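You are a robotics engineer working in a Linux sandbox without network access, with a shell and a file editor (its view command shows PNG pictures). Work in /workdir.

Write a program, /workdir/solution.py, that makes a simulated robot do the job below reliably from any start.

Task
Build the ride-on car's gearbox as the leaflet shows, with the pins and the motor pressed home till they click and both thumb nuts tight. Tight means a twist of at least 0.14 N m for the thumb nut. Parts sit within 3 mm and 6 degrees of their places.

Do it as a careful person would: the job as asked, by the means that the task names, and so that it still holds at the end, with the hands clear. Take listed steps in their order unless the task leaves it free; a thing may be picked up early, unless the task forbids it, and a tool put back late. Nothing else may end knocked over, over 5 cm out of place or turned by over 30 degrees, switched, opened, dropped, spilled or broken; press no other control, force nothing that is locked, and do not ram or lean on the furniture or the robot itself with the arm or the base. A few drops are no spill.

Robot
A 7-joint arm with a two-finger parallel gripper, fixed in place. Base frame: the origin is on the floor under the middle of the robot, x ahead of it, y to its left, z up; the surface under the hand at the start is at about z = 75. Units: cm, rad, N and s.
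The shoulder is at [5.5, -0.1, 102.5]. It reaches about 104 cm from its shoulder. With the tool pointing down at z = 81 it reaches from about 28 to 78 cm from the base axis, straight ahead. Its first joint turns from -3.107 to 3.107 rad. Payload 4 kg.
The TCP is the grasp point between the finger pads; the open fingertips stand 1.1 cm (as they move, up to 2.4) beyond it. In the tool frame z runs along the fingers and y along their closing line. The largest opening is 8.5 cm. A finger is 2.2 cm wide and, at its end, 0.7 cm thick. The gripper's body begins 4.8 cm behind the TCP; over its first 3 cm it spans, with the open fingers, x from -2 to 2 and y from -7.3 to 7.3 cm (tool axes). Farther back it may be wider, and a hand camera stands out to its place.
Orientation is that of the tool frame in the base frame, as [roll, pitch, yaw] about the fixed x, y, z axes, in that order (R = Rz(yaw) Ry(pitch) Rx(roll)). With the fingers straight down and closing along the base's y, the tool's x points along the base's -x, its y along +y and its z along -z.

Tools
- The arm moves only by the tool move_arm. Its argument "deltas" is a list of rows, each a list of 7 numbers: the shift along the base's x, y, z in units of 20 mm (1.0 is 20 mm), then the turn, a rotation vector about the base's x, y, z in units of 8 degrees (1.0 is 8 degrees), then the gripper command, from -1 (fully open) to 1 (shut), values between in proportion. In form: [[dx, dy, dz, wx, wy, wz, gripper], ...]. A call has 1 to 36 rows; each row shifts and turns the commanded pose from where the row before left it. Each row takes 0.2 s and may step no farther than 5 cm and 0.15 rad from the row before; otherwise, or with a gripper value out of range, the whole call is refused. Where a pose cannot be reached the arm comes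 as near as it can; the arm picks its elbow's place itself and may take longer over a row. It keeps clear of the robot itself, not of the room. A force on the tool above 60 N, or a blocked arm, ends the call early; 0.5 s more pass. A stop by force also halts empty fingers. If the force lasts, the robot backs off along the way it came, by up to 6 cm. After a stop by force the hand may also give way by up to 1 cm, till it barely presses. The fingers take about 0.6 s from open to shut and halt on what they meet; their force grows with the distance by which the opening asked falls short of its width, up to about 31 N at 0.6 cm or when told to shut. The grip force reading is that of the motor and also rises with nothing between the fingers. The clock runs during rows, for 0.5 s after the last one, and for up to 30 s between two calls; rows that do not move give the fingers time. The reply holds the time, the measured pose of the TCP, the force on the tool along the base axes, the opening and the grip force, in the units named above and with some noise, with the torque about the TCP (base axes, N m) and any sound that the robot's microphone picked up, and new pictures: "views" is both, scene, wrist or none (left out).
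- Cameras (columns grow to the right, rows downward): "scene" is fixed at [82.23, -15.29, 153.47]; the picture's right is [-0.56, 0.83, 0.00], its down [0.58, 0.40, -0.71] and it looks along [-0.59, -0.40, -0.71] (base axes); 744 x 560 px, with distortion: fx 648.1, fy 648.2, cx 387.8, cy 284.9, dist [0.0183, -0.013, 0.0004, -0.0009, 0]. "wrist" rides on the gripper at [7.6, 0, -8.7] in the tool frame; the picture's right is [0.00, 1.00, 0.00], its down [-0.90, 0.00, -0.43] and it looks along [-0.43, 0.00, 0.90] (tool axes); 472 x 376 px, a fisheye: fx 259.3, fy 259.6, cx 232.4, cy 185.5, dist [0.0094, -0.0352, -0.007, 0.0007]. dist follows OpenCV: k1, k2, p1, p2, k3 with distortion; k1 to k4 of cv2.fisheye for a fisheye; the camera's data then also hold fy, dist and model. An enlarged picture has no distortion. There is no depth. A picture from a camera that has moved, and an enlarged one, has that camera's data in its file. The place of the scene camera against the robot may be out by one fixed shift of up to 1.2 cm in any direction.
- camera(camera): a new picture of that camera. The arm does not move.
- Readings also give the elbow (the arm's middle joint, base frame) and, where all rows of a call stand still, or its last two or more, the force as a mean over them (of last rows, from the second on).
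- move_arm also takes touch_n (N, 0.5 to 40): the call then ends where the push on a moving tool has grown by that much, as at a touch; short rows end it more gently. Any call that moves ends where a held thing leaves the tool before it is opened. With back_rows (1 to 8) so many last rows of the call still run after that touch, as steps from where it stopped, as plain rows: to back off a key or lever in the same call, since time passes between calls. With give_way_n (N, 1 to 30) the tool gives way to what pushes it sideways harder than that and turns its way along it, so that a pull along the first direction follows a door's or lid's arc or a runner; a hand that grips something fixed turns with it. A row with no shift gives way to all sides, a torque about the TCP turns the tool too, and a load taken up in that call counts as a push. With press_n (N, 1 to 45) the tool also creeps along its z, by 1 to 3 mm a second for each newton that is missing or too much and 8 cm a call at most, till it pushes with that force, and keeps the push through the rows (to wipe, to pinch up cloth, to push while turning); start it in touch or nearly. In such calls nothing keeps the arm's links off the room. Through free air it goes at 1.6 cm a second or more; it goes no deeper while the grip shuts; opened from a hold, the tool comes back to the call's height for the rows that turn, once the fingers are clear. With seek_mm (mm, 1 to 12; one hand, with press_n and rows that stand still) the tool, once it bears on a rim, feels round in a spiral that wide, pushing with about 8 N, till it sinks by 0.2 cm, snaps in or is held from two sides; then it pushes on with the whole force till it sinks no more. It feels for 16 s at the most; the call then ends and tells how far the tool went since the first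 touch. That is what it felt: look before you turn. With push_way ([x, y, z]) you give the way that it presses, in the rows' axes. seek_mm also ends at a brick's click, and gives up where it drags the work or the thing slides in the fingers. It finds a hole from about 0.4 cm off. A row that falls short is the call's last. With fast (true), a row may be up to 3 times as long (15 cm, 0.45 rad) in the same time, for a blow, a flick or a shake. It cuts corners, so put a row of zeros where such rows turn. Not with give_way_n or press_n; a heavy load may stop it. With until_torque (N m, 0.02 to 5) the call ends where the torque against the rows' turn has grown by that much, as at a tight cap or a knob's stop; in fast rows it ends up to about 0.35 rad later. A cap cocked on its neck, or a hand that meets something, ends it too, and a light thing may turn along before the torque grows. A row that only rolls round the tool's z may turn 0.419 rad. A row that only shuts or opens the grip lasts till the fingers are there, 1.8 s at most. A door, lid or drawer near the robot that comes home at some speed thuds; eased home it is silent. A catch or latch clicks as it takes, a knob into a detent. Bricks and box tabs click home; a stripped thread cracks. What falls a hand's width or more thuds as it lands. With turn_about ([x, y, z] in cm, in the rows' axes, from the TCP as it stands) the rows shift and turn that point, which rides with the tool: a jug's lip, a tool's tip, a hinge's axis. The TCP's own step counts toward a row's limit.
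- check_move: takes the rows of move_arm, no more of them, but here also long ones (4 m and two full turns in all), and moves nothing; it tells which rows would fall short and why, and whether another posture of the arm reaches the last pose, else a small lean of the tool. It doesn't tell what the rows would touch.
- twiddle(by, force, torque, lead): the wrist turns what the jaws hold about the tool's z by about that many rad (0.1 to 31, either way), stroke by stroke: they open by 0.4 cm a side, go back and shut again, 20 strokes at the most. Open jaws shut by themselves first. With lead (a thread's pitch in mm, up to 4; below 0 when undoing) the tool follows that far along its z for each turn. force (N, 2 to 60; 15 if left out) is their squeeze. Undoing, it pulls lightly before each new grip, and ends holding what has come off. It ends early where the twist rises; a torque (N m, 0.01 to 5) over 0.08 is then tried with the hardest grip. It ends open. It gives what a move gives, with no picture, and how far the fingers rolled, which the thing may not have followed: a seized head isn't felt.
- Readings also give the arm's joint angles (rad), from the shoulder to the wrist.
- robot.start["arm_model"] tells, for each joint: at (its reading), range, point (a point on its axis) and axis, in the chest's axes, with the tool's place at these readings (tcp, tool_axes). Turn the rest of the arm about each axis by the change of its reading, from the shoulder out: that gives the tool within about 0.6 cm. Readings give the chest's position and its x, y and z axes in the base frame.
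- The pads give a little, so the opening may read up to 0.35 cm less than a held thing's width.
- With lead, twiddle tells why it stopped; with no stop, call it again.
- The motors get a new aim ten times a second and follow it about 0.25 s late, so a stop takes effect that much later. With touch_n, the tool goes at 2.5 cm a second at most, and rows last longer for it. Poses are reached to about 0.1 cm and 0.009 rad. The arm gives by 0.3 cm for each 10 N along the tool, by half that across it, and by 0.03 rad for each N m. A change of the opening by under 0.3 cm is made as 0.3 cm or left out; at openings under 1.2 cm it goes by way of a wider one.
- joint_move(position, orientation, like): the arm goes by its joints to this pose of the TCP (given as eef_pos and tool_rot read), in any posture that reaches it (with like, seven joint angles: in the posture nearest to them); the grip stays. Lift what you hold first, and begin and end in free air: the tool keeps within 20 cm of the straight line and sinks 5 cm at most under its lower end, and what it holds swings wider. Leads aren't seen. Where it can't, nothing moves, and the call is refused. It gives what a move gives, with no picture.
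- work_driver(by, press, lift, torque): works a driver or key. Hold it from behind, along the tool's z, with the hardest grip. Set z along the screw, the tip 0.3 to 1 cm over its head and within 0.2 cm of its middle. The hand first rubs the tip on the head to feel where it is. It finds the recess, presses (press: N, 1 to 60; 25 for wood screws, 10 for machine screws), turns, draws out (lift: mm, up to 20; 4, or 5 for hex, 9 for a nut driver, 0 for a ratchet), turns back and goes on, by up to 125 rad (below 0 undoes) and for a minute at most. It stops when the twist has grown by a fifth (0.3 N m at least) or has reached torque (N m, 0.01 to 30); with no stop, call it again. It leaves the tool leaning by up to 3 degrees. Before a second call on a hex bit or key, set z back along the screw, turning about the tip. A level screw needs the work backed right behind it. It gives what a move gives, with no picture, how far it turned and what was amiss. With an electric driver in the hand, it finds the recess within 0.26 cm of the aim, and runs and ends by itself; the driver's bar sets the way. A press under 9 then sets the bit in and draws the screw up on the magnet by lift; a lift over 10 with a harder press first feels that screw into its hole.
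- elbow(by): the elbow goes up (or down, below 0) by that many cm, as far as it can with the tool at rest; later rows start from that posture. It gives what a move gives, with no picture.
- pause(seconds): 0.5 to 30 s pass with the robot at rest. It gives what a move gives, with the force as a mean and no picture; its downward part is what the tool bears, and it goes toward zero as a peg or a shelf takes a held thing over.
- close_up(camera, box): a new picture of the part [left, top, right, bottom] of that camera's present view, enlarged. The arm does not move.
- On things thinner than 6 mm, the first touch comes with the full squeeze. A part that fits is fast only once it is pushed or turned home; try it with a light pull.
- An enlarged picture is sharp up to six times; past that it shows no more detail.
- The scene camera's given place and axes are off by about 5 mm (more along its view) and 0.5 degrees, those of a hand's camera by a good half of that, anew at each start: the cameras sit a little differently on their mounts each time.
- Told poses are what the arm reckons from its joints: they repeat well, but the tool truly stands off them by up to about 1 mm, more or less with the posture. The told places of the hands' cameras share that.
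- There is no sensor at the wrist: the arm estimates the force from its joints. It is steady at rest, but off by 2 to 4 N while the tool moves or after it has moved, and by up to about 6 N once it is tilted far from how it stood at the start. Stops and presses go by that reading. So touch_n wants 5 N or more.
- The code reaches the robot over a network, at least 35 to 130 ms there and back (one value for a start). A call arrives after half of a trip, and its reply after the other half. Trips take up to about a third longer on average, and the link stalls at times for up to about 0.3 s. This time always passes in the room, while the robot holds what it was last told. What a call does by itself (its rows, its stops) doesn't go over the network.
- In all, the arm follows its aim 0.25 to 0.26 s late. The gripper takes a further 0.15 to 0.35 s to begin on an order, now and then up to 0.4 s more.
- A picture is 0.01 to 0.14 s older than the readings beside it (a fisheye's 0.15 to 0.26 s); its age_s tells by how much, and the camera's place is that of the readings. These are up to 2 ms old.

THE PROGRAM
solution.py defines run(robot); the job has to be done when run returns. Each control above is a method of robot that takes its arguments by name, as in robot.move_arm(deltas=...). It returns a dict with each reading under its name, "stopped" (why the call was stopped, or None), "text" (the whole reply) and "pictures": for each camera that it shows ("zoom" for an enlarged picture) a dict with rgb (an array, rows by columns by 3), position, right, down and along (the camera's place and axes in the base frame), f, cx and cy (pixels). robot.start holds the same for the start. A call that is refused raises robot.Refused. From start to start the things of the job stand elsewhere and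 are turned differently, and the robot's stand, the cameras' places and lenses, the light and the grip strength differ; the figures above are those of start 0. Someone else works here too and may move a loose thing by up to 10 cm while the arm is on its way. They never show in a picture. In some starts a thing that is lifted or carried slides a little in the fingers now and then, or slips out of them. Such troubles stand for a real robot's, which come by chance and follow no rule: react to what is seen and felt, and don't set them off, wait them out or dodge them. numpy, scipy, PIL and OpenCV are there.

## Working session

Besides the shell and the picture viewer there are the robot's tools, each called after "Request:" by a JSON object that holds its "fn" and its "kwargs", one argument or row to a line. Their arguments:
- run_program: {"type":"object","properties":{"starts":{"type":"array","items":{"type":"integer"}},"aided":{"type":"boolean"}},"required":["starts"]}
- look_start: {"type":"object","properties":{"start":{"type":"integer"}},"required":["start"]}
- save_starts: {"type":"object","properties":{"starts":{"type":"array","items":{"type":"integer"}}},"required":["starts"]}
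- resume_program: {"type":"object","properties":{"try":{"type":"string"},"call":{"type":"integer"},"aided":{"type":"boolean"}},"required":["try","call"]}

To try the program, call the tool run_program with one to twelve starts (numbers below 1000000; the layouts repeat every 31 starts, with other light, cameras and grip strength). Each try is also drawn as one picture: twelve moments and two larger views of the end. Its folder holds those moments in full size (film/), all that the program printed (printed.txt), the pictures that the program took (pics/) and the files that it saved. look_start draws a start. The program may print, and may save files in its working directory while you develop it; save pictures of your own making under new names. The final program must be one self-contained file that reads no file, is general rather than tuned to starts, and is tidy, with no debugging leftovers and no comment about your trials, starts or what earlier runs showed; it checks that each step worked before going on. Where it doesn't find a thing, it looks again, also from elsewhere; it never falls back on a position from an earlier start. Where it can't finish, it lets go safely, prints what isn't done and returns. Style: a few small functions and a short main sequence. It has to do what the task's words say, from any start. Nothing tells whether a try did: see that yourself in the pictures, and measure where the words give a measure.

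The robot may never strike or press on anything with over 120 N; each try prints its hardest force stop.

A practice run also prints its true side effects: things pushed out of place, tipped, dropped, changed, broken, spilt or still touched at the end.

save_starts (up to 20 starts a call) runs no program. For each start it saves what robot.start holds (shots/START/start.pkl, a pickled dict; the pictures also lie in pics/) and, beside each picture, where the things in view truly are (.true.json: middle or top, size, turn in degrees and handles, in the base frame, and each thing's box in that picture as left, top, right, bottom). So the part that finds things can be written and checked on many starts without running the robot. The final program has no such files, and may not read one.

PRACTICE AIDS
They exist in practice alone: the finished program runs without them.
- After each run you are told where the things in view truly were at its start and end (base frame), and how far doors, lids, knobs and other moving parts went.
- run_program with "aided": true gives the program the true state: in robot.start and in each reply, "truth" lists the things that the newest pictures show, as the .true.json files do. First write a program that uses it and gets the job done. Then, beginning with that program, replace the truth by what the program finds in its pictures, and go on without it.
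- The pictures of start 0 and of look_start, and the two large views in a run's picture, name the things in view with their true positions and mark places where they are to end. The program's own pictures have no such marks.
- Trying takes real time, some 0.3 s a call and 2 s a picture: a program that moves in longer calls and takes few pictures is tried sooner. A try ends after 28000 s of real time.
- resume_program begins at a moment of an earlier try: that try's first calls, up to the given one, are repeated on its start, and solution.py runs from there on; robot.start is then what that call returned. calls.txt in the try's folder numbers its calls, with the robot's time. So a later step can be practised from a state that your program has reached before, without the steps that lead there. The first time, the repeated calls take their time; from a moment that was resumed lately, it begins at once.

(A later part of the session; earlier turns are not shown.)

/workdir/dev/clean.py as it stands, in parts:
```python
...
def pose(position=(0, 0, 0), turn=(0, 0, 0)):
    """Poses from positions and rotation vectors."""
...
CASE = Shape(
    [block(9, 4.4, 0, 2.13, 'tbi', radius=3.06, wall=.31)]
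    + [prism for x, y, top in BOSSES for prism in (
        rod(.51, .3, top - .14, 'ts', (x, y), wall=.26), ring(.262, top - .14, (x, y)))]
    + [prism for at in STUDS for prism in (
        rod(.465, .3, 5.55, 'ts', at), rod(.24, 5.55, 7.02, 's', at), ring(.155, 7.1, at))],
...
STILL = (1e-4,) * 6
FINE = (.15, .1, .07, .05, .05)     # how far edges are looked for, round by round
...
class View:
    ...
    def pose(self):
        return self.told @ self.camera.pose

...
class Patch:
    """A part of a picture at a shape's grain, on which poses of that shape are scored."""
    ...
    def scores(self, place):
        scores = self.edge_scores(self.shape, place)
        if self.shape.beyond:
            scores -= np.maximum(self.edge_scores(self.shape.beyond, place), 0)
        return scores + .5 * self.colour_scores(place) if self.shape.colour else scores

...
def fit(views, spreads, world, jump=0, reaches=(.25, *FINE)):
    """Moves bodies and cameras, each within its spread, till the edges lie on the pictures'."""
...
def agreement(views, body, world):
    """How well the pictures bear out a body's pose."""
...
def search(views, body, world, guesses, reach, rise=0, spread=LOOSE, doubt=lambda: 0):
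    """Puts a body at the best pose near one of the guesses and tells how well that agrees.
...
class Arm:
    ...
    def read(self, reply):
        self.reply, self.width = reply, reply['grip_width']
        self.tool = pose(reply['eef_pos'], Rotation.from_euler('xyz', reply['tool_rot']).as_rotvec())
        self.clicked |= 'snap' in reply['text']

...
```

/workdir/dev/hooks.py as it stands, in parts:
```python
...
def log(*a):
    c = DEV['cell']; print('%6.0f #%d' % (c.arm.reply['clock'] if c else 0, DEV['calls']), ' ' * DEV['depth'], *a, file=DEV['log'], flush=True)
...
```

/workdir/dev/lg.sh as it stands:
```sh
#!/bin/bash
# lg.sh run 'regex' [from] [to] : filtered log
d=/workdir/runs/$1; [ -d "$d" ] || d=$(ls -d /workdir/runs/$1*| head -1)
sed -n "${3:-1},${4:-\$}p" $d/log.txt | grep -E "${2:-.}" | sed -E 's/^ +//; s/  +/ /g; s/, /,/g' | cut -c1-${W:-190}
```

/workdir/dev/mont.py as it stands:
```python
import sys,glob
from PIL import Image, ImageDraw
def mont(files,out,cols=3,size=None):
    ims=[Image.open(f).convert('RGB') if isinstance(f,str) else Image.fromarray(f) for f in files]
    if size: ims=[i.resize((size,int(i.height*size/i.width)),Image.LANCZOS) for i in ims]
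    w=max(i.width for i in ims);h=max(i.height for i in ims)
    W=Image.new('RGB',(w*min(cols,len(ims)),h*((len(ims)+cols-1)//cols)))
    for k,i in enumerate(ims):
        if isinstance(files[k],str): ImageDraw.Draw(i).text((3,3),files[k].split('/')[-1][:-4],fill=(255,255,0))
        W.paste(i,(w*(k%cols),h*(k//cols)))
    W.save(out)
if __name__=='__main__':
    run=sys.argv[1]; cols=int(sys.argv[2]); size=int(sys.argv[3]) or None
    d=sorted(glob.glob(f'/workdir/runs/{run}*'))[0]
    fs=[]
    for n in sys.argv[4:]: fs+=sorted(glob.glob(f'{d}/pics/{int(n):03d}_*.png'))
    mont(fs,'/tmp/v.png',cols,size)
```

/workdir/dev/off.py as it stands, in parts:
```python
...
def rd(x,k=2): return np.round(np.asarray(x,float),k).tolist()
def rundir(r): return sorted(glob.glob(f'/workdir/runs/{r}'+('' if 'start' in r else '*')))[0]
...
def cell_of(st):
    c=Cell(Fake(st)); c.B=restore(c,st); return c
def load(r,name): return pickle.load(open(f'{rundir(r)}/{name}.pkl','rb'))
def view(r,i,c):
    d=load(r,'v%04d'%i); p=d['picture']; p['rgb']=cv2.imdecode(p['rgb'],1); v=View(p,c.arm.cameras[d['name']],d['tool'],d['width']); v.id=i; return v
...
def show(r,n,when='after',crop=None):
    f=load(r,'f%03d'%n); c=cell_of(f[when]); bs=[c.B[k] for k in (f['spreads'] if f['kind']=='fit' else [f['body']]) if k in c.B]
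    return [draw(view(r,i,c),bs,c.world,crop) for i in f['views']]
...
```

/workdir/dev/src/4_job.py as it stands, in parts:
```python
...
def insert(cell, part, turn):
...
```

```bash
cd /workdir; cat dev/src/2_vision.py
```

```text
# ---------------------------------------------------------------- matching models to pictures

# Spreads: how far a pose may be off, as three shifts and three turns.
LOOSE = (1, 1, 1, .3, .3, .3)
LEVEL = (1, 1, .02, .001, .001, .1)
UPRIGHT = (.3, .3, .3, .002, .002, .05)
FIXED = (.08, .08, .03, .002, .002, .004)
STANDING = (.12, .12, .04, .01, .01, .01)
IN_HAND = (.15, .04, .12, .008, .03, .008)
SCENE_SHIFT = (.15, .15, .05, .0002, .0002, .0002)
STILL = (1e-4,) * 6
FINE = (.15, .1, .07, .05, .05)     # how far edges are looked for, round by round
FAINT = .33     # the agreement at which a thing counts as still there
FOUND = .55     # at which it counts as found
PLAIN = .68     # at which a close inspection bears it out
SURE = 1.1      # and at which no other pose needs to be tried


def visible(points, eye, placed, margin=-.015):
    """Which points none of the placed shapes, grown by a margin, hides from the eye."""
    seen = np.ones(len(points), bool)
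    for shape, place in placed:
        local, lens = apply(inv(place), points), point(inv(place), eye)
        rays = (lens - local) / norm(lens - local, axis=1)[:, None]
        near = seen & (norm(np.cross(shape.centre - local, rays), axis=1) < shape.radius)
        if near.any():
            seen[near] = ~shape.hides(local[near], lens, -margin)
    return seen


class Camera:
    """A camera's error: its pose is the true one in the frame of the told one."""

    def __init__(self):
        self.pose, self.wood = np.eye(4), np.array(WOOD)


class View:
    """An enlarged picture, with the camera and the hand as they stood."""

    def __init__(self, picture, camera, tool, opening):
        self.picture, self.camera, self.tool = picture, camera, tool
        axes = np.c_[picture['right'], picture['down'], picture['along']]
        self.told = pose(picture['position'], Rotation.from_matrix(axes).as_rotvec())
        self.hand = hand_shape(round(min(opening, 8.5), 1))
        self.log = np.log(picture['rgb'].astype(np.float32) + 8)
        self.size = np.array(self.log.shape[1::-1])

    @property
    def pose(self):
        return self.told @ self.camera.pose

    def project(self, points):
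        """The pixels of points, and the centimetres that a pixel spans there."""
        local, picture = apply(inv(self.pose), np.atleast_2d(points)), self.picture
        scale = np.maximum(local[:, 2], 1) / picture['f']
        return local[:, :2] / scale[:, None] + [picture['cx'], picture['cy']], scale

    def covers(self, pixels, margin=3):
        return ((pixels > margin) & (pixels < self.size - 1 - margin)).all(-1)

    def edges(self, shape, place, others):
        """A placed shape's edge points that show here, with their normals in the picture."""
        eye = point(inv(place), self.pose[:3, 3])
        local = shape.edges(eye)
        local = local[~shape.hides(local[:, :3], eye)]
        points = apply(place, local[:, :3])
        pixels, _ = self.project(points)
        tangents = self.project(apply(place, local[:, :3] + .01 * local[:, 3:]))[0] - pixels
        normals = tangents[:, ::-1] * [1, -1] / (norm(tangents, axis=1)[:, None] + 1e-9)
        placed, eye = [(body.shape, body.where(self.tool)) for body in others], self.pose[:3, 3]
        shown = (self.covers(pixels) & visible(points, eye, placed)
                 & visible(points, eye, [(self.hand, self.tool)], margin=.08))
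        return local[shown, :3], normals[shown]

    def likeness(self, log, colour):
        """How much each pixel is like a colour, from 0 to 1."""
        misses = (chroma(log) - self.camera.wood - colour.mean) / colour.spread
        return np.exp(-.5 * np.sum(misses ** 2, -1)).astype(np.float32)


class Change(View):
    """What is new in a view against an earlier one from the same place; it stands in for a colour."""

    def __init__(self, view, earlier):
        vars(self).update(vars(view))
        marks = apply(pose((*view.pose[:2, 3], BOARD_Z)), grid([-9, 9], [-9, 9], [0]))
        warp = cv2.getPerspectiveTransform(*(np.float32(v.project(marks)[0]) for v in (earlier, view)))
        old = cv2.warpPerspective(earlier.log, warp, view.log.shape[1::-1], borderMode=cv2.BORDER_REPLICATE)
        new = view.log - cv2.GaussianBlur(view.log - old, (0, 0), 7)    # less the shade of the arm
        self.log = new - np.clip(new, cv2.erode(old, None), cv2.dilate(old, None))

    def likeness(self, log, colour):
        return np.tanh(norm(log, axis=-1) / .25) ** 2


def chroma(log):
    return np.stack([log[..., 0] - log[..., 1], log[..., 2] - log[..., 1], log.mean(-1)], -1)


def sample(image, pixels):
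    x, y = np.moveaxis(pixels, -1, 0).astype(np.float32)
    return cv2.remap(image, x, y, cv2.INTER_LINEAR, borderMode=cv2.BORDER_REPLICATE)


class Patch:
    """A part of a picture at a shape's grain, on which poses of that shape are scored."""
    WAYS = 12

    def __init__(self, view, shape, centre, reach, others):
        (middle,), (scale,) = view.project(centre)
        self.view, self.shape, self.others = view, shape, others
        self.grain = max(shape.grain, scale)
        self.step, self.slack = self.grain / scale, int(1.3 * reach / self.grain) + 1
        cells = np.arange(2 * (int((1.25 * shape.radius + bool(shape.beyond)) / self.grain) + self.slack) + 7)
        self.corner = middle - cells.mean() * self.step
        pixels = self.corner + self.step * np.stack(np.meshgrid(cells, cells), -1)
        log = sample(cv2.GaussianBlur(view.log, (0, 0), max(.7, self.step / 2)), pixels)
        inside = view.covers(pixels, 1)
        self.colour = view.likeness(log, shape.colour) * inside if shape.colour else None
        dy, dx = np.gradient(log, axis=(0, 1))
        slopes = np.array([norm(dx * np.cos(a) + dy * np.sin(a), axis=2) for a in circle(self.WAYS) / 2])
        steepest = slopes.max(0) + 1e-6
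        lines = (slopes / steepest) ** 8 * steepest ** 2 / (steepest ** 2 + .03 ** 2) * inside
        lines = np.array([cv2.GaussianBlur(line, (0, 0), .9) for line in lines], np.float32)
        self.lines = sliding_window_view(lines - lines.mean(0), (2 * self.slack + 1,) * 2, (1, 2))

    def cells(self, points):
        return np.round((self.view.project(points)[0] - self.corner) / self.step).astype(np.int32)

    def edge_scores(self, shape, place):
        """How well the shown edge points lie on lines, at each shift of the picture."""
        local, normals = self.view.edges(shape, place, self.others)
        x, y = np.clip(self.cells(apply(place, local)) - self.slack, 0, self.lines.shape[1] - 1).T
        ways = np.round(np.arctan2(normals[:, 1], normals[:, 0]) / np.pi * self.WAYS).astype(int)
        total = np.zeros(self.lines.shape[3:], np.float32)
        for cell in zip(ways % self.WAYS, y, x):
            total += self.lines[cell]
        return 3 * (total - .05 * len(x)) / (len(x) / 2 + .3 * len(shape.rims) + 20)

    def colour_scores(self, place):
        """The shape's colour inside its outline less that just outside, at each shift."""
        whole, paint = np.zeros((2, *self.colour.shape), np.uint8)
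        for painted, hull in self.shape.hulls:
            corners = cv2.convexHull(self.cells(apply(place, hull)))
            for mask in (whole, paint)[:1 + painted]:
                cv2.fillConvexPoly(mask, corners, 1)
        band = cv2.dilate(whole, np.ones((7, 7))) - whole
        kernel = np.float32(paint / (paint.sum() + 1) - band / (band.sum() + 1))
        inner = slice(self.slack, -self.slack)
        return cv2.matchTemplate(self.colour.astype(np.float32), kernel[inner, inner], cv2.TM_CCORR)

    def scores(self, place):
        scores = self.edge_scores(self.shape, place)
        if self.shape.beyond:
            scores -= np.maximum(self.edge_scores(self.shape.beyond, place), 0)
        return scores + .5 * self.colour_scores(place) if self.shape.colour else scores

    def score(self, place):
        return self.scores(place)[self.slack, self.slack]


def match_edges(view, body, others, reach):
    """A body's edge points and their normals, with the pixels of the edges found near them."""
    place = body.where(view.tool)
    local, normals = view.edges(body.shape, place, others)
    if not len(local):
        return local, normals, normals
    pixels, scale = view.project(apply(place, local))
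    span = max(2, reach / scale.mean())
    steps = np.linspace(-span, span, 25)
    image = cv2.GaussianBlur(view.log, (0, 0), max(.9, span / 7))
    profiles = sample(image, pixels[:, None] + steps[:, None] * normals[:, None])
    slopes = norm(np.gradient(profiles, axis=1), axis=2)
    left, middle, right = slopes[:, :-2], slopes[:, 1:-1], slopes[:, 2:]
    peaks = (middle > left) & (middle >= right) & (middle > .006)
    best = np.argmax(peaks * np.sqrt(middle) * np.exp(-(steps[1:-1] / span) ** 2), 1)
    rows = np.arange(len(best))
    exact = steps[1:-1] + span / 24 * (left - right) / np.minimum(left - 2 * middle + right, -1e-9)
    found = peaks[rows, best]
    return local[found], normals[found], (pixels + exact[rows, best, None] * normals)[found]


def match_whole(view, body, others, reach):
    """The same, from the shift of the picture at which the whole body fits best."""
    place = body.where(view.tool)
    local, normals = view.edges(body.shape, place, others)
    patch = Patch(view, body.shape, point(place, body.shape.centre), reach, others)
    shift = np.array(cv2.minMaxLoc(np.float32(patch.scores(place)))[3]) - patch.slack
    return local, normals, view.project(apply(place, local))[0] + shift * patch.step


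def edge_equations(view, body, match, free, tolerance):
    """Weighted misses of matched edge points, and their derivatives by the free poses."""
    local, normals, targets = match
    place, camera = body.where(view.tool), view.pose
    points = apply(place, local)
    pixels, scale = view.project(points)
    misses = np.sum((targets - pixels) * normals, 1) * scale
    seen = apply(inv(camera), points)
    slopes = np.c_[normals, -np.sum(normals * seen[:, :2], 1) / seen[:, 2]] @ camera[:3, :3].T
    rows = np.zeros((len(points), len(free), 6))
    for thing, sign, frame, origin in ((body, 1, body.frame(view.tool), place),
                                       (view.camera, -1, view.told, camera)):
        if thing in free:
            moments = np.cross(points - origin[:3, 3], slopes)
            rows[:, free.index(thing)] = sign * np.c_[slopes @ frame[:3, :3], moments @ frame[:3, :3]]
    variance = (.015 ** 2 + (.3 * scale) ** 2) * max(1, len(points) / 12)
    weights = (variance * (1 + (misses / tolerance) ** 2) ** 2) ** -.5
    return np.c_[rows.reshape(len(points), 6 * len(free)), misses] * weights[:, None]


def fit(views, spreads, world, jump=0, reaches=(.25, *FINE)):
    """Moves bodies and cameras, each within its spread, till the edges lie on the pictures'."""
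    free = list(spreads)
    starts, firmness = [thing.pose for thing in free], 1 / np.concatenate(list(spreads.values()))
    pairs = [(view, body) for view in views for body in free if isinstance(body, Body)]
    for match, reach in [(match_whole, jump)] * (jump > 0) + [(match_edges, r) for r in reaches]:
        matches = [match(view, body, [b for b in world if b is not body], reach) for view, body in pairs]
        for _ in range(4):
            strain = np.concatenate([difference(s, thing.pose) for s, thing in zip(starts, free)])
            system = np.concatenate(
                [np.c_[np.diag(firmness), -strain * firmness]]
                + [edge_equations(*pair, found, free, reach / 2) for pair, found in zip(pairs, matches)])
            steps = np.linalg.lstsq(system[:, :-1], system[:, -1], rcond=None)[0]
            for thing, step in zip(free, steps.reshape(-1, 6)):
                thing.pose = nudged(thing.pose, step)


def agreement(views, body, world):
    """How well the pictures bear out a body's pose."""
    others, scores = [b for b in world if b is not body], []
    for view in views:
        place = body.where(view.tool)
        scores.append(Patch(view, body.shape, point(place, body.shape.centre), 0, others).score(place))
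    return np.mean(scores)


def hue(views, body):
    """How much of a body's colour the best of the views shows within its painted prisms."""
    hulls = [.75 * hull + .25 * hull.mean(0) for painted, hull in body.shape.hulls if painted]
    points = apply(body.pose, np.concatenate(hulls))
    return max(view.likeness(sample(view.log, view.project(points)[0][None]), body.shape.colour).mean()
               for view in views)


def search(views, body, world, guesses, reach, rise=0, spread=LOOSE, doubt=lambda: 0):
    """Puts a body at the best pose near one of the guesses and tells how well that agrees.

    The guesses are shifted by up to reach sideways and by up to rise in height. Doubt tells
    what speaks against the body's present pose.
    """
    shape, others = body.shape, [b for b in world if b is not body]
    centre = point(guesses, shape.centre).mean(0)
    patches = [Patch(view, shape, centre, np.hypot(reach, rise) + 1, others) for view in views]
    grain = min(patch.grain for patch in patches)
    level = np.arange(-reach, reach + 1e-6, grain * 1.3)
    shifts = grid(level, level, np.linspace(-rise, rise, 2 * round(rise / grain / 3) + 1))
    cells = [np.clip(p.cells(centre + shifts) - p.cells(centre) + p.slack, 0, 2 * p.slack).T for p in patches]
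    peaks = []
    for guess in guesses:
        total = np.mean([patch.scores(guess)[y, x] for patch, (x, y) in zip(patches, cells)], 0)
        peaks.append((total.max(), pose(shifts[total.argmax()]) @ guess))
    tried, results = [], []
    for _, body.pose in sorted(peaks, key=lambda peak: -peak[0]):
        mark = np.r_[body.pose[:3, 2 if shape.symmetric else 0], body.centre / shape.radius]
        if len(tried) < 8 and all(norm(mark - other) > .4 for other in tried) and doubt() < .7:
            tried.append(mark)
            fit(views, {body: spread}, world, reaches=grain * np.array([3, 2, 1.5, 1, .7]))
            results.append((agreement(views, body, world) - doubt(), body.pose))
    score, body.pose = max(results or [(0, body.pose)], key=lambda result: result[0])
    return score


def straighten(views, body, world):
    """Stands a body upright if the pictures bear that out about as well as its lean."""
    leaning, score = body.pose, agreement(views, body, world)
    top = pose(point(leaning, body.shape.hull[:, 2].max() * Z))
    body.pose = top @ pose(turn=swing(leaning[:3, 2], Z)) @ inv(top) @ leaning
    fit(views, {body: UPRIGHT}, world)
    if agreement(views, body, world) < .93 * score:
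        body.pose = leaning


def attitudes(tilts, count):
    """Turns that tilt an axis by each of these degrees, in up to count directions."""
    return np.concatenate([about(Z, circle(round(count * np.sin(angle)) or 1)) @ about(Y, angle)
                           for angle in np.radians(tilts)])


def resting(shape, turns, spot, level):
    """A shape's poses with its middle over a spot and its lowest point so far above the board."""
    places = np.r_[spot[:2], 0] - point(turns, shape.centre)
    places[:, 2] = BOARD_Z + level - apply(turns, shape.hull)[..., 2].min(1)
    return pose(places) @ turns


def colour_spots(view, shape, frame, extent, known=()):
    """Where the picture has lone patches of a shape's colour and size, on a plane of the frame.

    Patches that lie on the fingers or on a known thing count for less.
    """
    image = view.likeness(cv2.GaussianBlur(view.log, (0, 0), 1), shape.colour)
    free = np.ones_like(image)
    for hull in [apply(body.pose, hull) for body in known for _, hull in body.shape.hulls] + [
            apply(view.tool, hull) for _, hull in view.hand.hulls[:6]]:
        cv2.fillConvexPoly(free, cv2.convexHull(np.int32(view.project(hull)[0])), .25)
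    paint = np.ptp(np.concatenate([hull for painted, hull in shape.hulls if painted]), axis=0)
    cell = paint.max() / 22
    xs, ys = (np.arange(low, high, cell) for low, high in extent)
    points = apply(frame, grid(xs, ys, [shape.centre[2]]))
    pixels = view.project(points)[0].reshape(len(xs), len(ys), 2)
    plane = sample(image * cv2.erode(free, np.ones((5, 5))), pixels) * np.float32(view.covers(pixels))
    plane = cv2.GaussianBlur(plane, (0, 0), paint[1] / 4.5 / cell)
    halo = cv2.circle(np.zeros((41, 41), np.uint8), (20, 20), 20, 1)
    blobs = ((plane - cv2.dilate(plane, halo)) * (plane == cv2.dilate(plane, np.ones((9, 9))))).ravel()
    return [(blobs[i], points[i]) for i in np.argsort(-blobs)[:8] if blobs[i] > .02]
```

```bash
cd /workdir/dev; export OMP_NUM_THREADS=1; python3 off.py 4 400 027_start99 43 45 48 51 68 71; head -8 ../runs/027_start99/truth.txt | cut -c1-300; W=200 ./lg.sh 027_start99 'measure_case|fit[0-9] ' 1 30
```

```text
42 #11 fit9 [4,6,9,11] case d[0.2,-0.07,-0.0] r0.2 a[1.42,1.42,1.37,1.44] | wrist d[-0.15,0.1,0.0] r0.1
42 #11 measure_case True [65.35,-27.26,76.39] t0.0 y-135.2 he [-0.205,-0.041,-0.281,0.001,0.002,0.0] 
```

View /tmp/v.png

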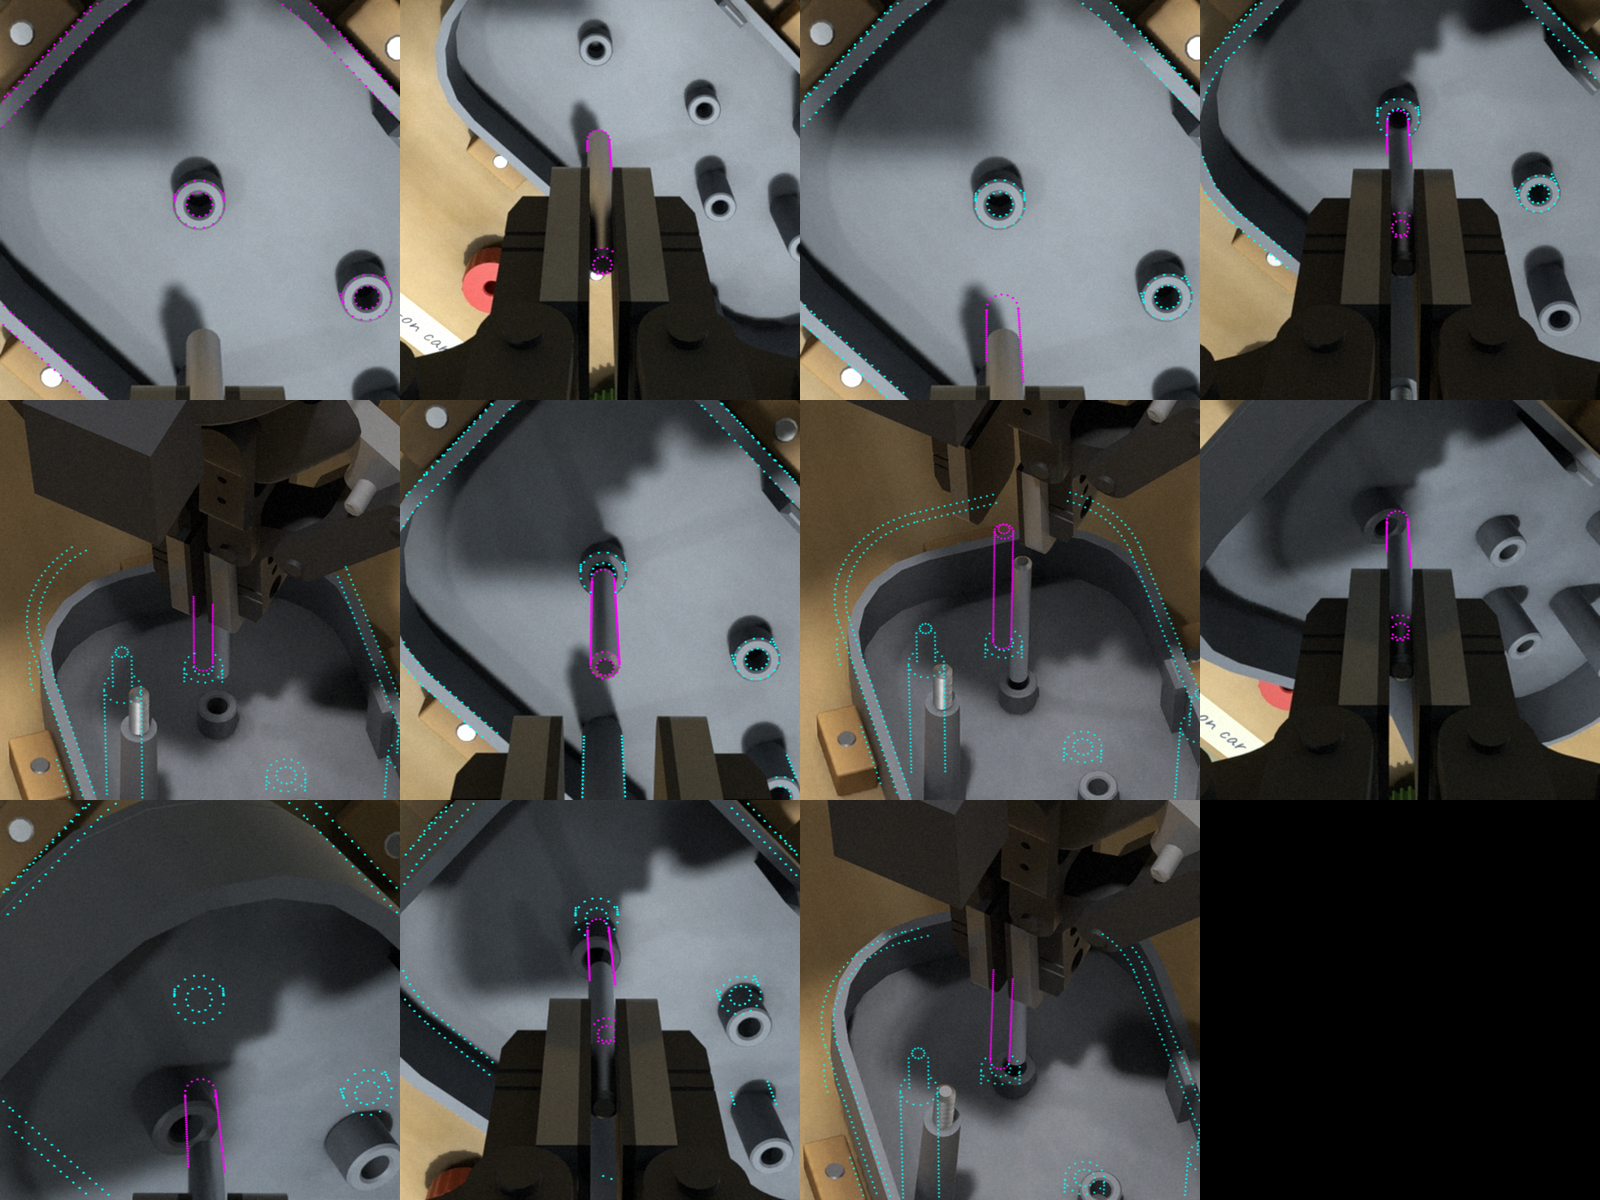

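```bash
cd /workdir/dev; for r in ../runs/02[67]_start*; do r=$(basename $r); echo -n "$r "; W=200 ./lg.sh $r 'fit.*scene d' 1 40 | head -1; done; for r in ../runs/02[67]_start*; do python3 - $r <<'E'
import sys,re,numpy as np
a=[]
for l in open(sys.argv[1]+'/log.txt'):
    m=re.search(r'fit\d+ \[\d+\] .*a\[([-\d.]+)\] \| scene',re.sub(r' +',' ',l))
    if m: a.append(float(re.findall(r'a\[([-\d.]+)\]',l)[-1]))
print(sys.argv[1][-12:],len(a),np.round(np.percentile(a,[0,10,25,50,90]),2) if a else '')
E
done
```

```text
026_start20 49 #21 fit10 [20,21] case d[-0.0,-0.0,0.0] r0.0 a[1.79,1.82] | scene d[-0.32,0.39,-0.27] r0.3
026_start21 48 #21 fit10 [20,21] case d[0.0,-0.0,0.0] r0.0 a[1.08,1.09] | scene d[0.03,0.08,0.02] r0.4
026_start22 50 #22 fit11 [21,22] case d[-0.0,0.0,-0.0] r0.0 a[1.68,1.78] | scene d[-0.34,-0.37,0.2] r0.3
026_start23 51 #24 fit10 [23,24] case d[-0.0,-0.0,-0.0] r0.0 a[1.77,1.85] | scene d[-0.57,-0.34,0.49] r0.6
026_start24 47 #21 fit9 [20,21] case d[0.0,-0.0,0.0] r0.0 a[1.68,1.76] | scene d[-0.02,0.17,0.19] r0.4
026_start25 50 #21 fit12 [20,21] case d[-0.0,0.0,0.0] r0.0 a[1.48,1.6] | scene d[0.04,-0.1,0.34] r0.3
026_start26 48 #21 fit12 [20,21] case d[-0.0,0.0,0.0] r0.0 a[1.63,1.71] | scene d[-0.54,0.32,-0.13] r0.4
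026_start27 52 #23 fit10 [22,23] case d[-0.0,-0.0,0.0] r0.0 a[1.66,1.76] | scene d[-0.2,0.19,0.01] r0.5
026_start28 48 #21 fit11 [20,21] case d[-0.0,-0.0,0.0] r0.0 a[1.8,1.76] | scene d[-0.57,0.57,-0.77] r0.5
026_start29 49 #21 fit10 [20,21] case d[0.0,0.0,0.0] r0.0 a[1.78,1.77] | scene d[0.74,-0.01,0.6] r0.2
026_start30 51 #22 fit12 [21,22] case d[0.0,0.0,0.0] r0.0 a[1.83,1.81] | scene d[0.14,-0.22,0.37] r0.2
027_start100 60 #22 fit15 [21,22] case d[-0.0,-0.0,0.0] r0.0 a[1.71,1.78] | scene d[-0.12,-0.28,1.1] r0.3
027_start101 58 #22 fit13 [21,22] case d[-0.0,-0.0,0.0] r0.0 a[1.72,1.78] | scene d[-0.69,0.56,-0.02] r0.6
027_start126 63 #22 fit15 [21,22] case d[0.0,-0.0,0.0] r0.0 a[1.75,1.77] | scene d[0.49,0.14,0.18] r1.0
027_start52 54 #21 fit11 [20,21] case d[0.0,0.0,0.0] r0.0 a[1.64,1.74] | scene d[0.36,0.07,0.32] r0.4
027_start54 59 #22 fit15 [21,22] case d[0.0,-0.0,-0.0] r0.0 a[1.76,1.8] | scene d[0.02,-0.04,-0.07] r0.4
027_start57 56 #23 fit13 [22,23] case d[-0.0,0.0,0.0] r0.0 a[1.73,1.78] | scene d[-0.59,0.05,0.28] r0.4
027_start59 58 #21 fit15 [20,21] case d[0.0,-0.0,0.0] r0.0 a[1.65,1.69] | scene d[0.33,-0.13,0.27] r0.3
027_start94 66 #21 fit19 [20,21] case d[-0.0,-0.0,0.0] r0.0 a[1.8,1.83] | scene d[-0.58,0.13,-0.16] r0.3
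027_start96 66 #23 fit17 [22,23] case d[-0.0,-0.0,0.0] r0.0 a[1.75,1.87] | scene d[-0.06,0.06,0.44] r0.5
027_start97 56 #22 fit11 [21,22] case d[0.0,-0.0,0.0] r0.0 a[1.81,1.92] | scene d[-0.63,0.81,-0.34] r0.6
027_start98 52 #21 fit11 [20,21] case d[-0.0,0.0,0.0] r0.0 a[1.73,1.76] | scene d[-0.48,-0.11,0.85] r0.3
027_start99 60 #21 fit15 [20,21] case d[-0.0,0.0,-0.0] r0.0 a[0.12,0.15] | scene d[0.4,-0.2,-0.08] r0.2
/026_start20 22 [0.55 0.66 0.72 0.92 1.26]
/026_start21 0 
/026_start22 22 [0.52 0.62 0.66 0.98 1.26]
/026_start23 22 [0.4  0.67 0.82 1.06 1.36]
/026_start24 21 [0.52 0.59 0.75 0.95 1.25]
/026_start25 21 [0.32 0.39 0.52 0.67 1.04]
/026_start26 39 [0.49 0.63 0.82 1.02 1.09]
/026_start27 25 [0.49 0.67 0.71 0.89 1.14]
/026_start28 0 
/026_start29 22 [0.54 0.65 0.76 0.93 1.32]
/026_start30 21 [0.57 0.65 0.72 0.98 1.35]
027_start100 3 [1.04 1.05 1.08 1.11 1.16]
027_start101 21 [0.48 0.63 0.72 0.91 1.3 ]
027_start126 21 [0.49 0.54 0.68 0.85 1.05]
/027_start52 22 [0.53 0.62 0.72 0.91 1.19]
/027_start54 24 [0.56 0.63 0.75 0.99 1.27]
/027_start57 22 [0.48 0.62 0.72 0.84 1.1 ]
/027_start59 22 [0.56 0.67 0.71 0.92 1.18]
/027_start94 21 [0.53 0.63 0.71 0.99 1.31]
/027_start96 22 [0.48 0.66 0.72 0.84 1.14]
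/027_start97 3 [1.12 1.16 1.21 1.3  1.32]
/027_start98 10 [0.73 0.82 0.85 0.94 1.14]
/027_start99 22 [-0.11 -0.1  -0.04  0.02  0.24]
```

```bash
cd /workdir/dev; export OMP_NUM_THREADS=1; cat > /tmp/t.py <<'E'
import sys; sys.path.insert(0,'/workdir/dev')
from off import *
r='027_start99'
ims=show(r,15,'before')+show(r,15,'after')
mont(ims,'/tmp/v.png',4,400)
f=load(r,'f015'); c=cell_of(f['before']); vs=[view(r,i,c) for i in f['views']]
cam=c.arm.cameras['scene']; print(rd(cam.pose[:3,3]))
for v in vs:
    p=Patch(v,CASE,c.case.centre,2.5,[b for b in c.world if b is not c.case]); s=p.scores(c.case.pose); print(p.slack,p.step,p.grain,cv2.minMaxLoc(np.float32(s)))
for jump,reaches in ((2.5,(.25,*FINE)),(2.5,()),(2.5,(.5,.25,*FINE))):
    cam.pose=pose(); fit(vs,{c.case:STILL,cam:(.8,.8,.8,.01,.01,.01)},c.world,jump=jump,reaches=reaches); print(rd(cam.pose[:3,3]),[agreement([v],c.case,c.world) for v in vs])
E
python3 /tmp/t.py
```

```text
[0.0, 0.0, 0.0]
24 1.0 0.13874307953016018 (-0.19821757078170776, 0.5331818461418152, (43, 0), (28, 38))
28 3.1100423661283405 0.12 (-0.2181970328092575, 0.6128643155097961, (51, 0), (33, 46))
[0.4, -0.2, -0.08] [np.float32(0.116776235), np.float32(0.15282072)]
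[-0.24, -0.82, -0.0] [np.float32(0.48767605), np.float32(0.5733037)]
[0.53, -0.23, -0.1] [np.float32(0.03575299), np.float32(0.041683678)]
```

View /tmp/v.png

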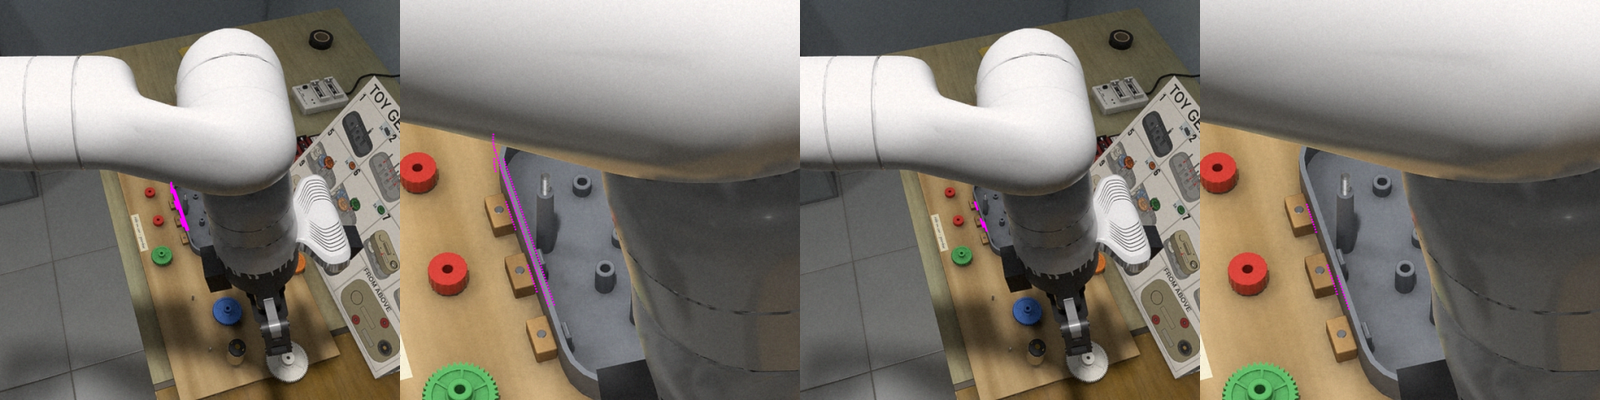

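```bash
cd /workdir/dev; export OMP_NUM_THREADS=1; for r in 97 98 100; do echo == $r; W=190 ./lg.sh 027_start$r 'choose_grasp|pick|=====|SETBACK|check|inspect|!|set_down|end,' | tail -n 46 | head -n 18;  done
```

```text
== 97
600 #197 inspect True pin 4 [-20.61,0.62,0.11] t90.4 y-144.4 
600 #197 choose_grasp none (32s)
600 #197 choose_grasp none (46s)
600 #197 pick SETBACK the hand cannot get at it
600 #197 attempt SETBACK the hand cannot get at it
650 #207 inspect True pin 4 [-20.47,0.52,0.3] t90.8 y-146.0 
650 #207 choose_grasp none (55s)
650 #207 choose_grasp none (44s)
650 #207 pick SETBACK the hand cannot get at it
650 #207 attempt SETBACK the hand cannot get at it
701 #217 inspect True pin 4 [-20.45,0.42,0.21] t91.0 y-146.0 
701 #217 choose_grasp none (34s)
701 #217 choose_grasp none (41s)
701 #217 pick SETBACK the hand cannot get at it
701 #217 attempt SETBACK the hand cannot get at it
752 #227 inspect True pin 4 [-20.57,0.7,0.07] t88.2 y-143.7 
752 #227 choose_grasp none (36s)
752 #227 choose_grasp none (28s)
== 98
516 #244 choose_grasp orange gear cost 1.36 lean 0 slant 30 w 1.3 at [-0.0,-0.0,4.29] twist -7 (8s)
538 #249 pick w 1.30 hand [0.03,-0.0,4.22] ax [0.0,0.0,-1.0] 
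570 #275 check [1.77,-0.71,2.11] t0.4 y-17.9 left 0.03 off [-0.01,-0.0] 
570 #275 ===== green gear
594 #283 inspect True green gear [17.41,0.73,-0.12] t0.2 y70.1 
594 #283 choose_grasp green gear cost 1.22 lean 0 slant 0 w 1.3 at [0.0,0.0,4.29] twist -4 (6s)
615 #288 pick w 1.22 hand [-0.05,-0.0,4.33] ax [-0.0,0.0,-1.0] 
615 #289 ! stopped in row 22: the held thing left the tool; the commanded pose is now the measured one
621 #289 attempt SETBACK it slipped out of the fingers
645 #300 inspect True green gear [4.26,1.03,4.96] t67.4 y146.1 
645 #300 choose_grasp green gear cost 7.75 lean 54 slant 17 w 1.3 at [-1.49,0.4,4.16] twist 23 (41s)
685 #304 pick SETBACK the fingers missed it
685 #304 attempt SETBACK the fingers missed it
709 #315 inspect True green gear [4.94,1.12,1.4] t63.5 y113.3 
709 #315 choose_grasp none (51s)
709 #315 pick SETBACK the hand cannot get at it
709 #315 attempt SETBACK the hand cannot get at it
758 #325 inspect True green gear [4.86,1.15,1.34] t62.5 y110.3 
== 100
694 #187 inspect True pin 4 [-2.11,-3.0,0.48] t89.3 y168.4 
694 #187 choose_grasp none (21s)
694 #187 choose_grasp none (6s)
694 #187 pick SETBACK the hand cannot get at it
694 #187 attempt SETBACK the hand cannot get at it
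739 #197 inspect True pin 4 [-2.14,-3.01,0.42] t89.7 y170.3 
739 #197 choose_grasp none (12s)
739 #197 choose_grasp none (8s)
739 #197 pick SETBACK the hand cannot get at it
739 #197 attempt SETBACK the hand cannot get at it
778 #207 inspect True pin 4 [-2.11,-2.95,0.44] t90.8 y170.3 
778 #207 choose_grasp none (8s)
778 #207 choose_grasp none (4s)
778 #207 pick SETBACK the hand cannot get at it
778 #207 attempt SETBACK the hand cannot get at it
831 #217 inspect True pin 4 [-2.13,-2.96,0.44] t90.8 y170.5 
831 #217 choose_grasp none (3s)
831 #217 choose_grasp none 
```

```bash
cd /workdir/dev; export OMP_NUM_THREADS=1; for r in 97 98 100; do echo == $r; W=190 ./lg.sh 027_start$r 'inspect|slipp' | tail -n 12 | head -3;  W=150 ./lg.sh 027_start$r ' fit' | tail -1; done; cat > /tmp/t.py <<'E'
import sys,re; sys.path.insert(0,'/workdir/dev')
from off import *
ims=[]
for r in ('027_start97','027_start98','027_start100'):
    n=int(re.findall(r' fit(\d+)',open(rundir(r)+'/log.txt').read())[-1])
    ims+=show(r,n)
mont(ims,'/tmp/v.png',3,472)
E
python3 /tmp/t.py
```

```text
== 97
441 #167 attempt SETBACK it slipped out of the fingers
462 #177 inspect False pin 4 [-19.34,-4.73,1.02] t81.8 y-2.1 
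507 #183 inspect False pin 4 [-22.13,-7.55,0.51] t90.0 y180.0 
1004 #278 fit124 [274,276,278] pin 4 d[-0.01,0.01,-0.01] r0.6 a[1.56,1.64,1.37]
== 98
516 #244 inspect True orange gear [34.17,3.55,-1.17] t30.1 y-9.1 
594 #283 inspect True green gear [17.41,0.73,-0.12] t0.2 y70.1 
621 #289 attempt SETBACK it slipped out of the fingers
1062 #387 fit224 [383,385,387] green gear d[-0.01,-0.02,-0.01] r0.7 a[0.7,0.65,0.74]
== 100
556 #167 inspect False pin 4 [-19.07,-7.38,0.41] t53.4 y-14.4 
601 #174 inspect False pin 4 [-15.56,-4.89,0.51] t89.9 y-180.0 
646 #180 inspect False pin 4 [3.21,4.62,1.51] t89.9 y173.8 
1054 #267 fit315 [263,265,267] pin 4 d[-0.0,-0.0,0.03] r0.0 a[1.43,0.78,1.74]
```

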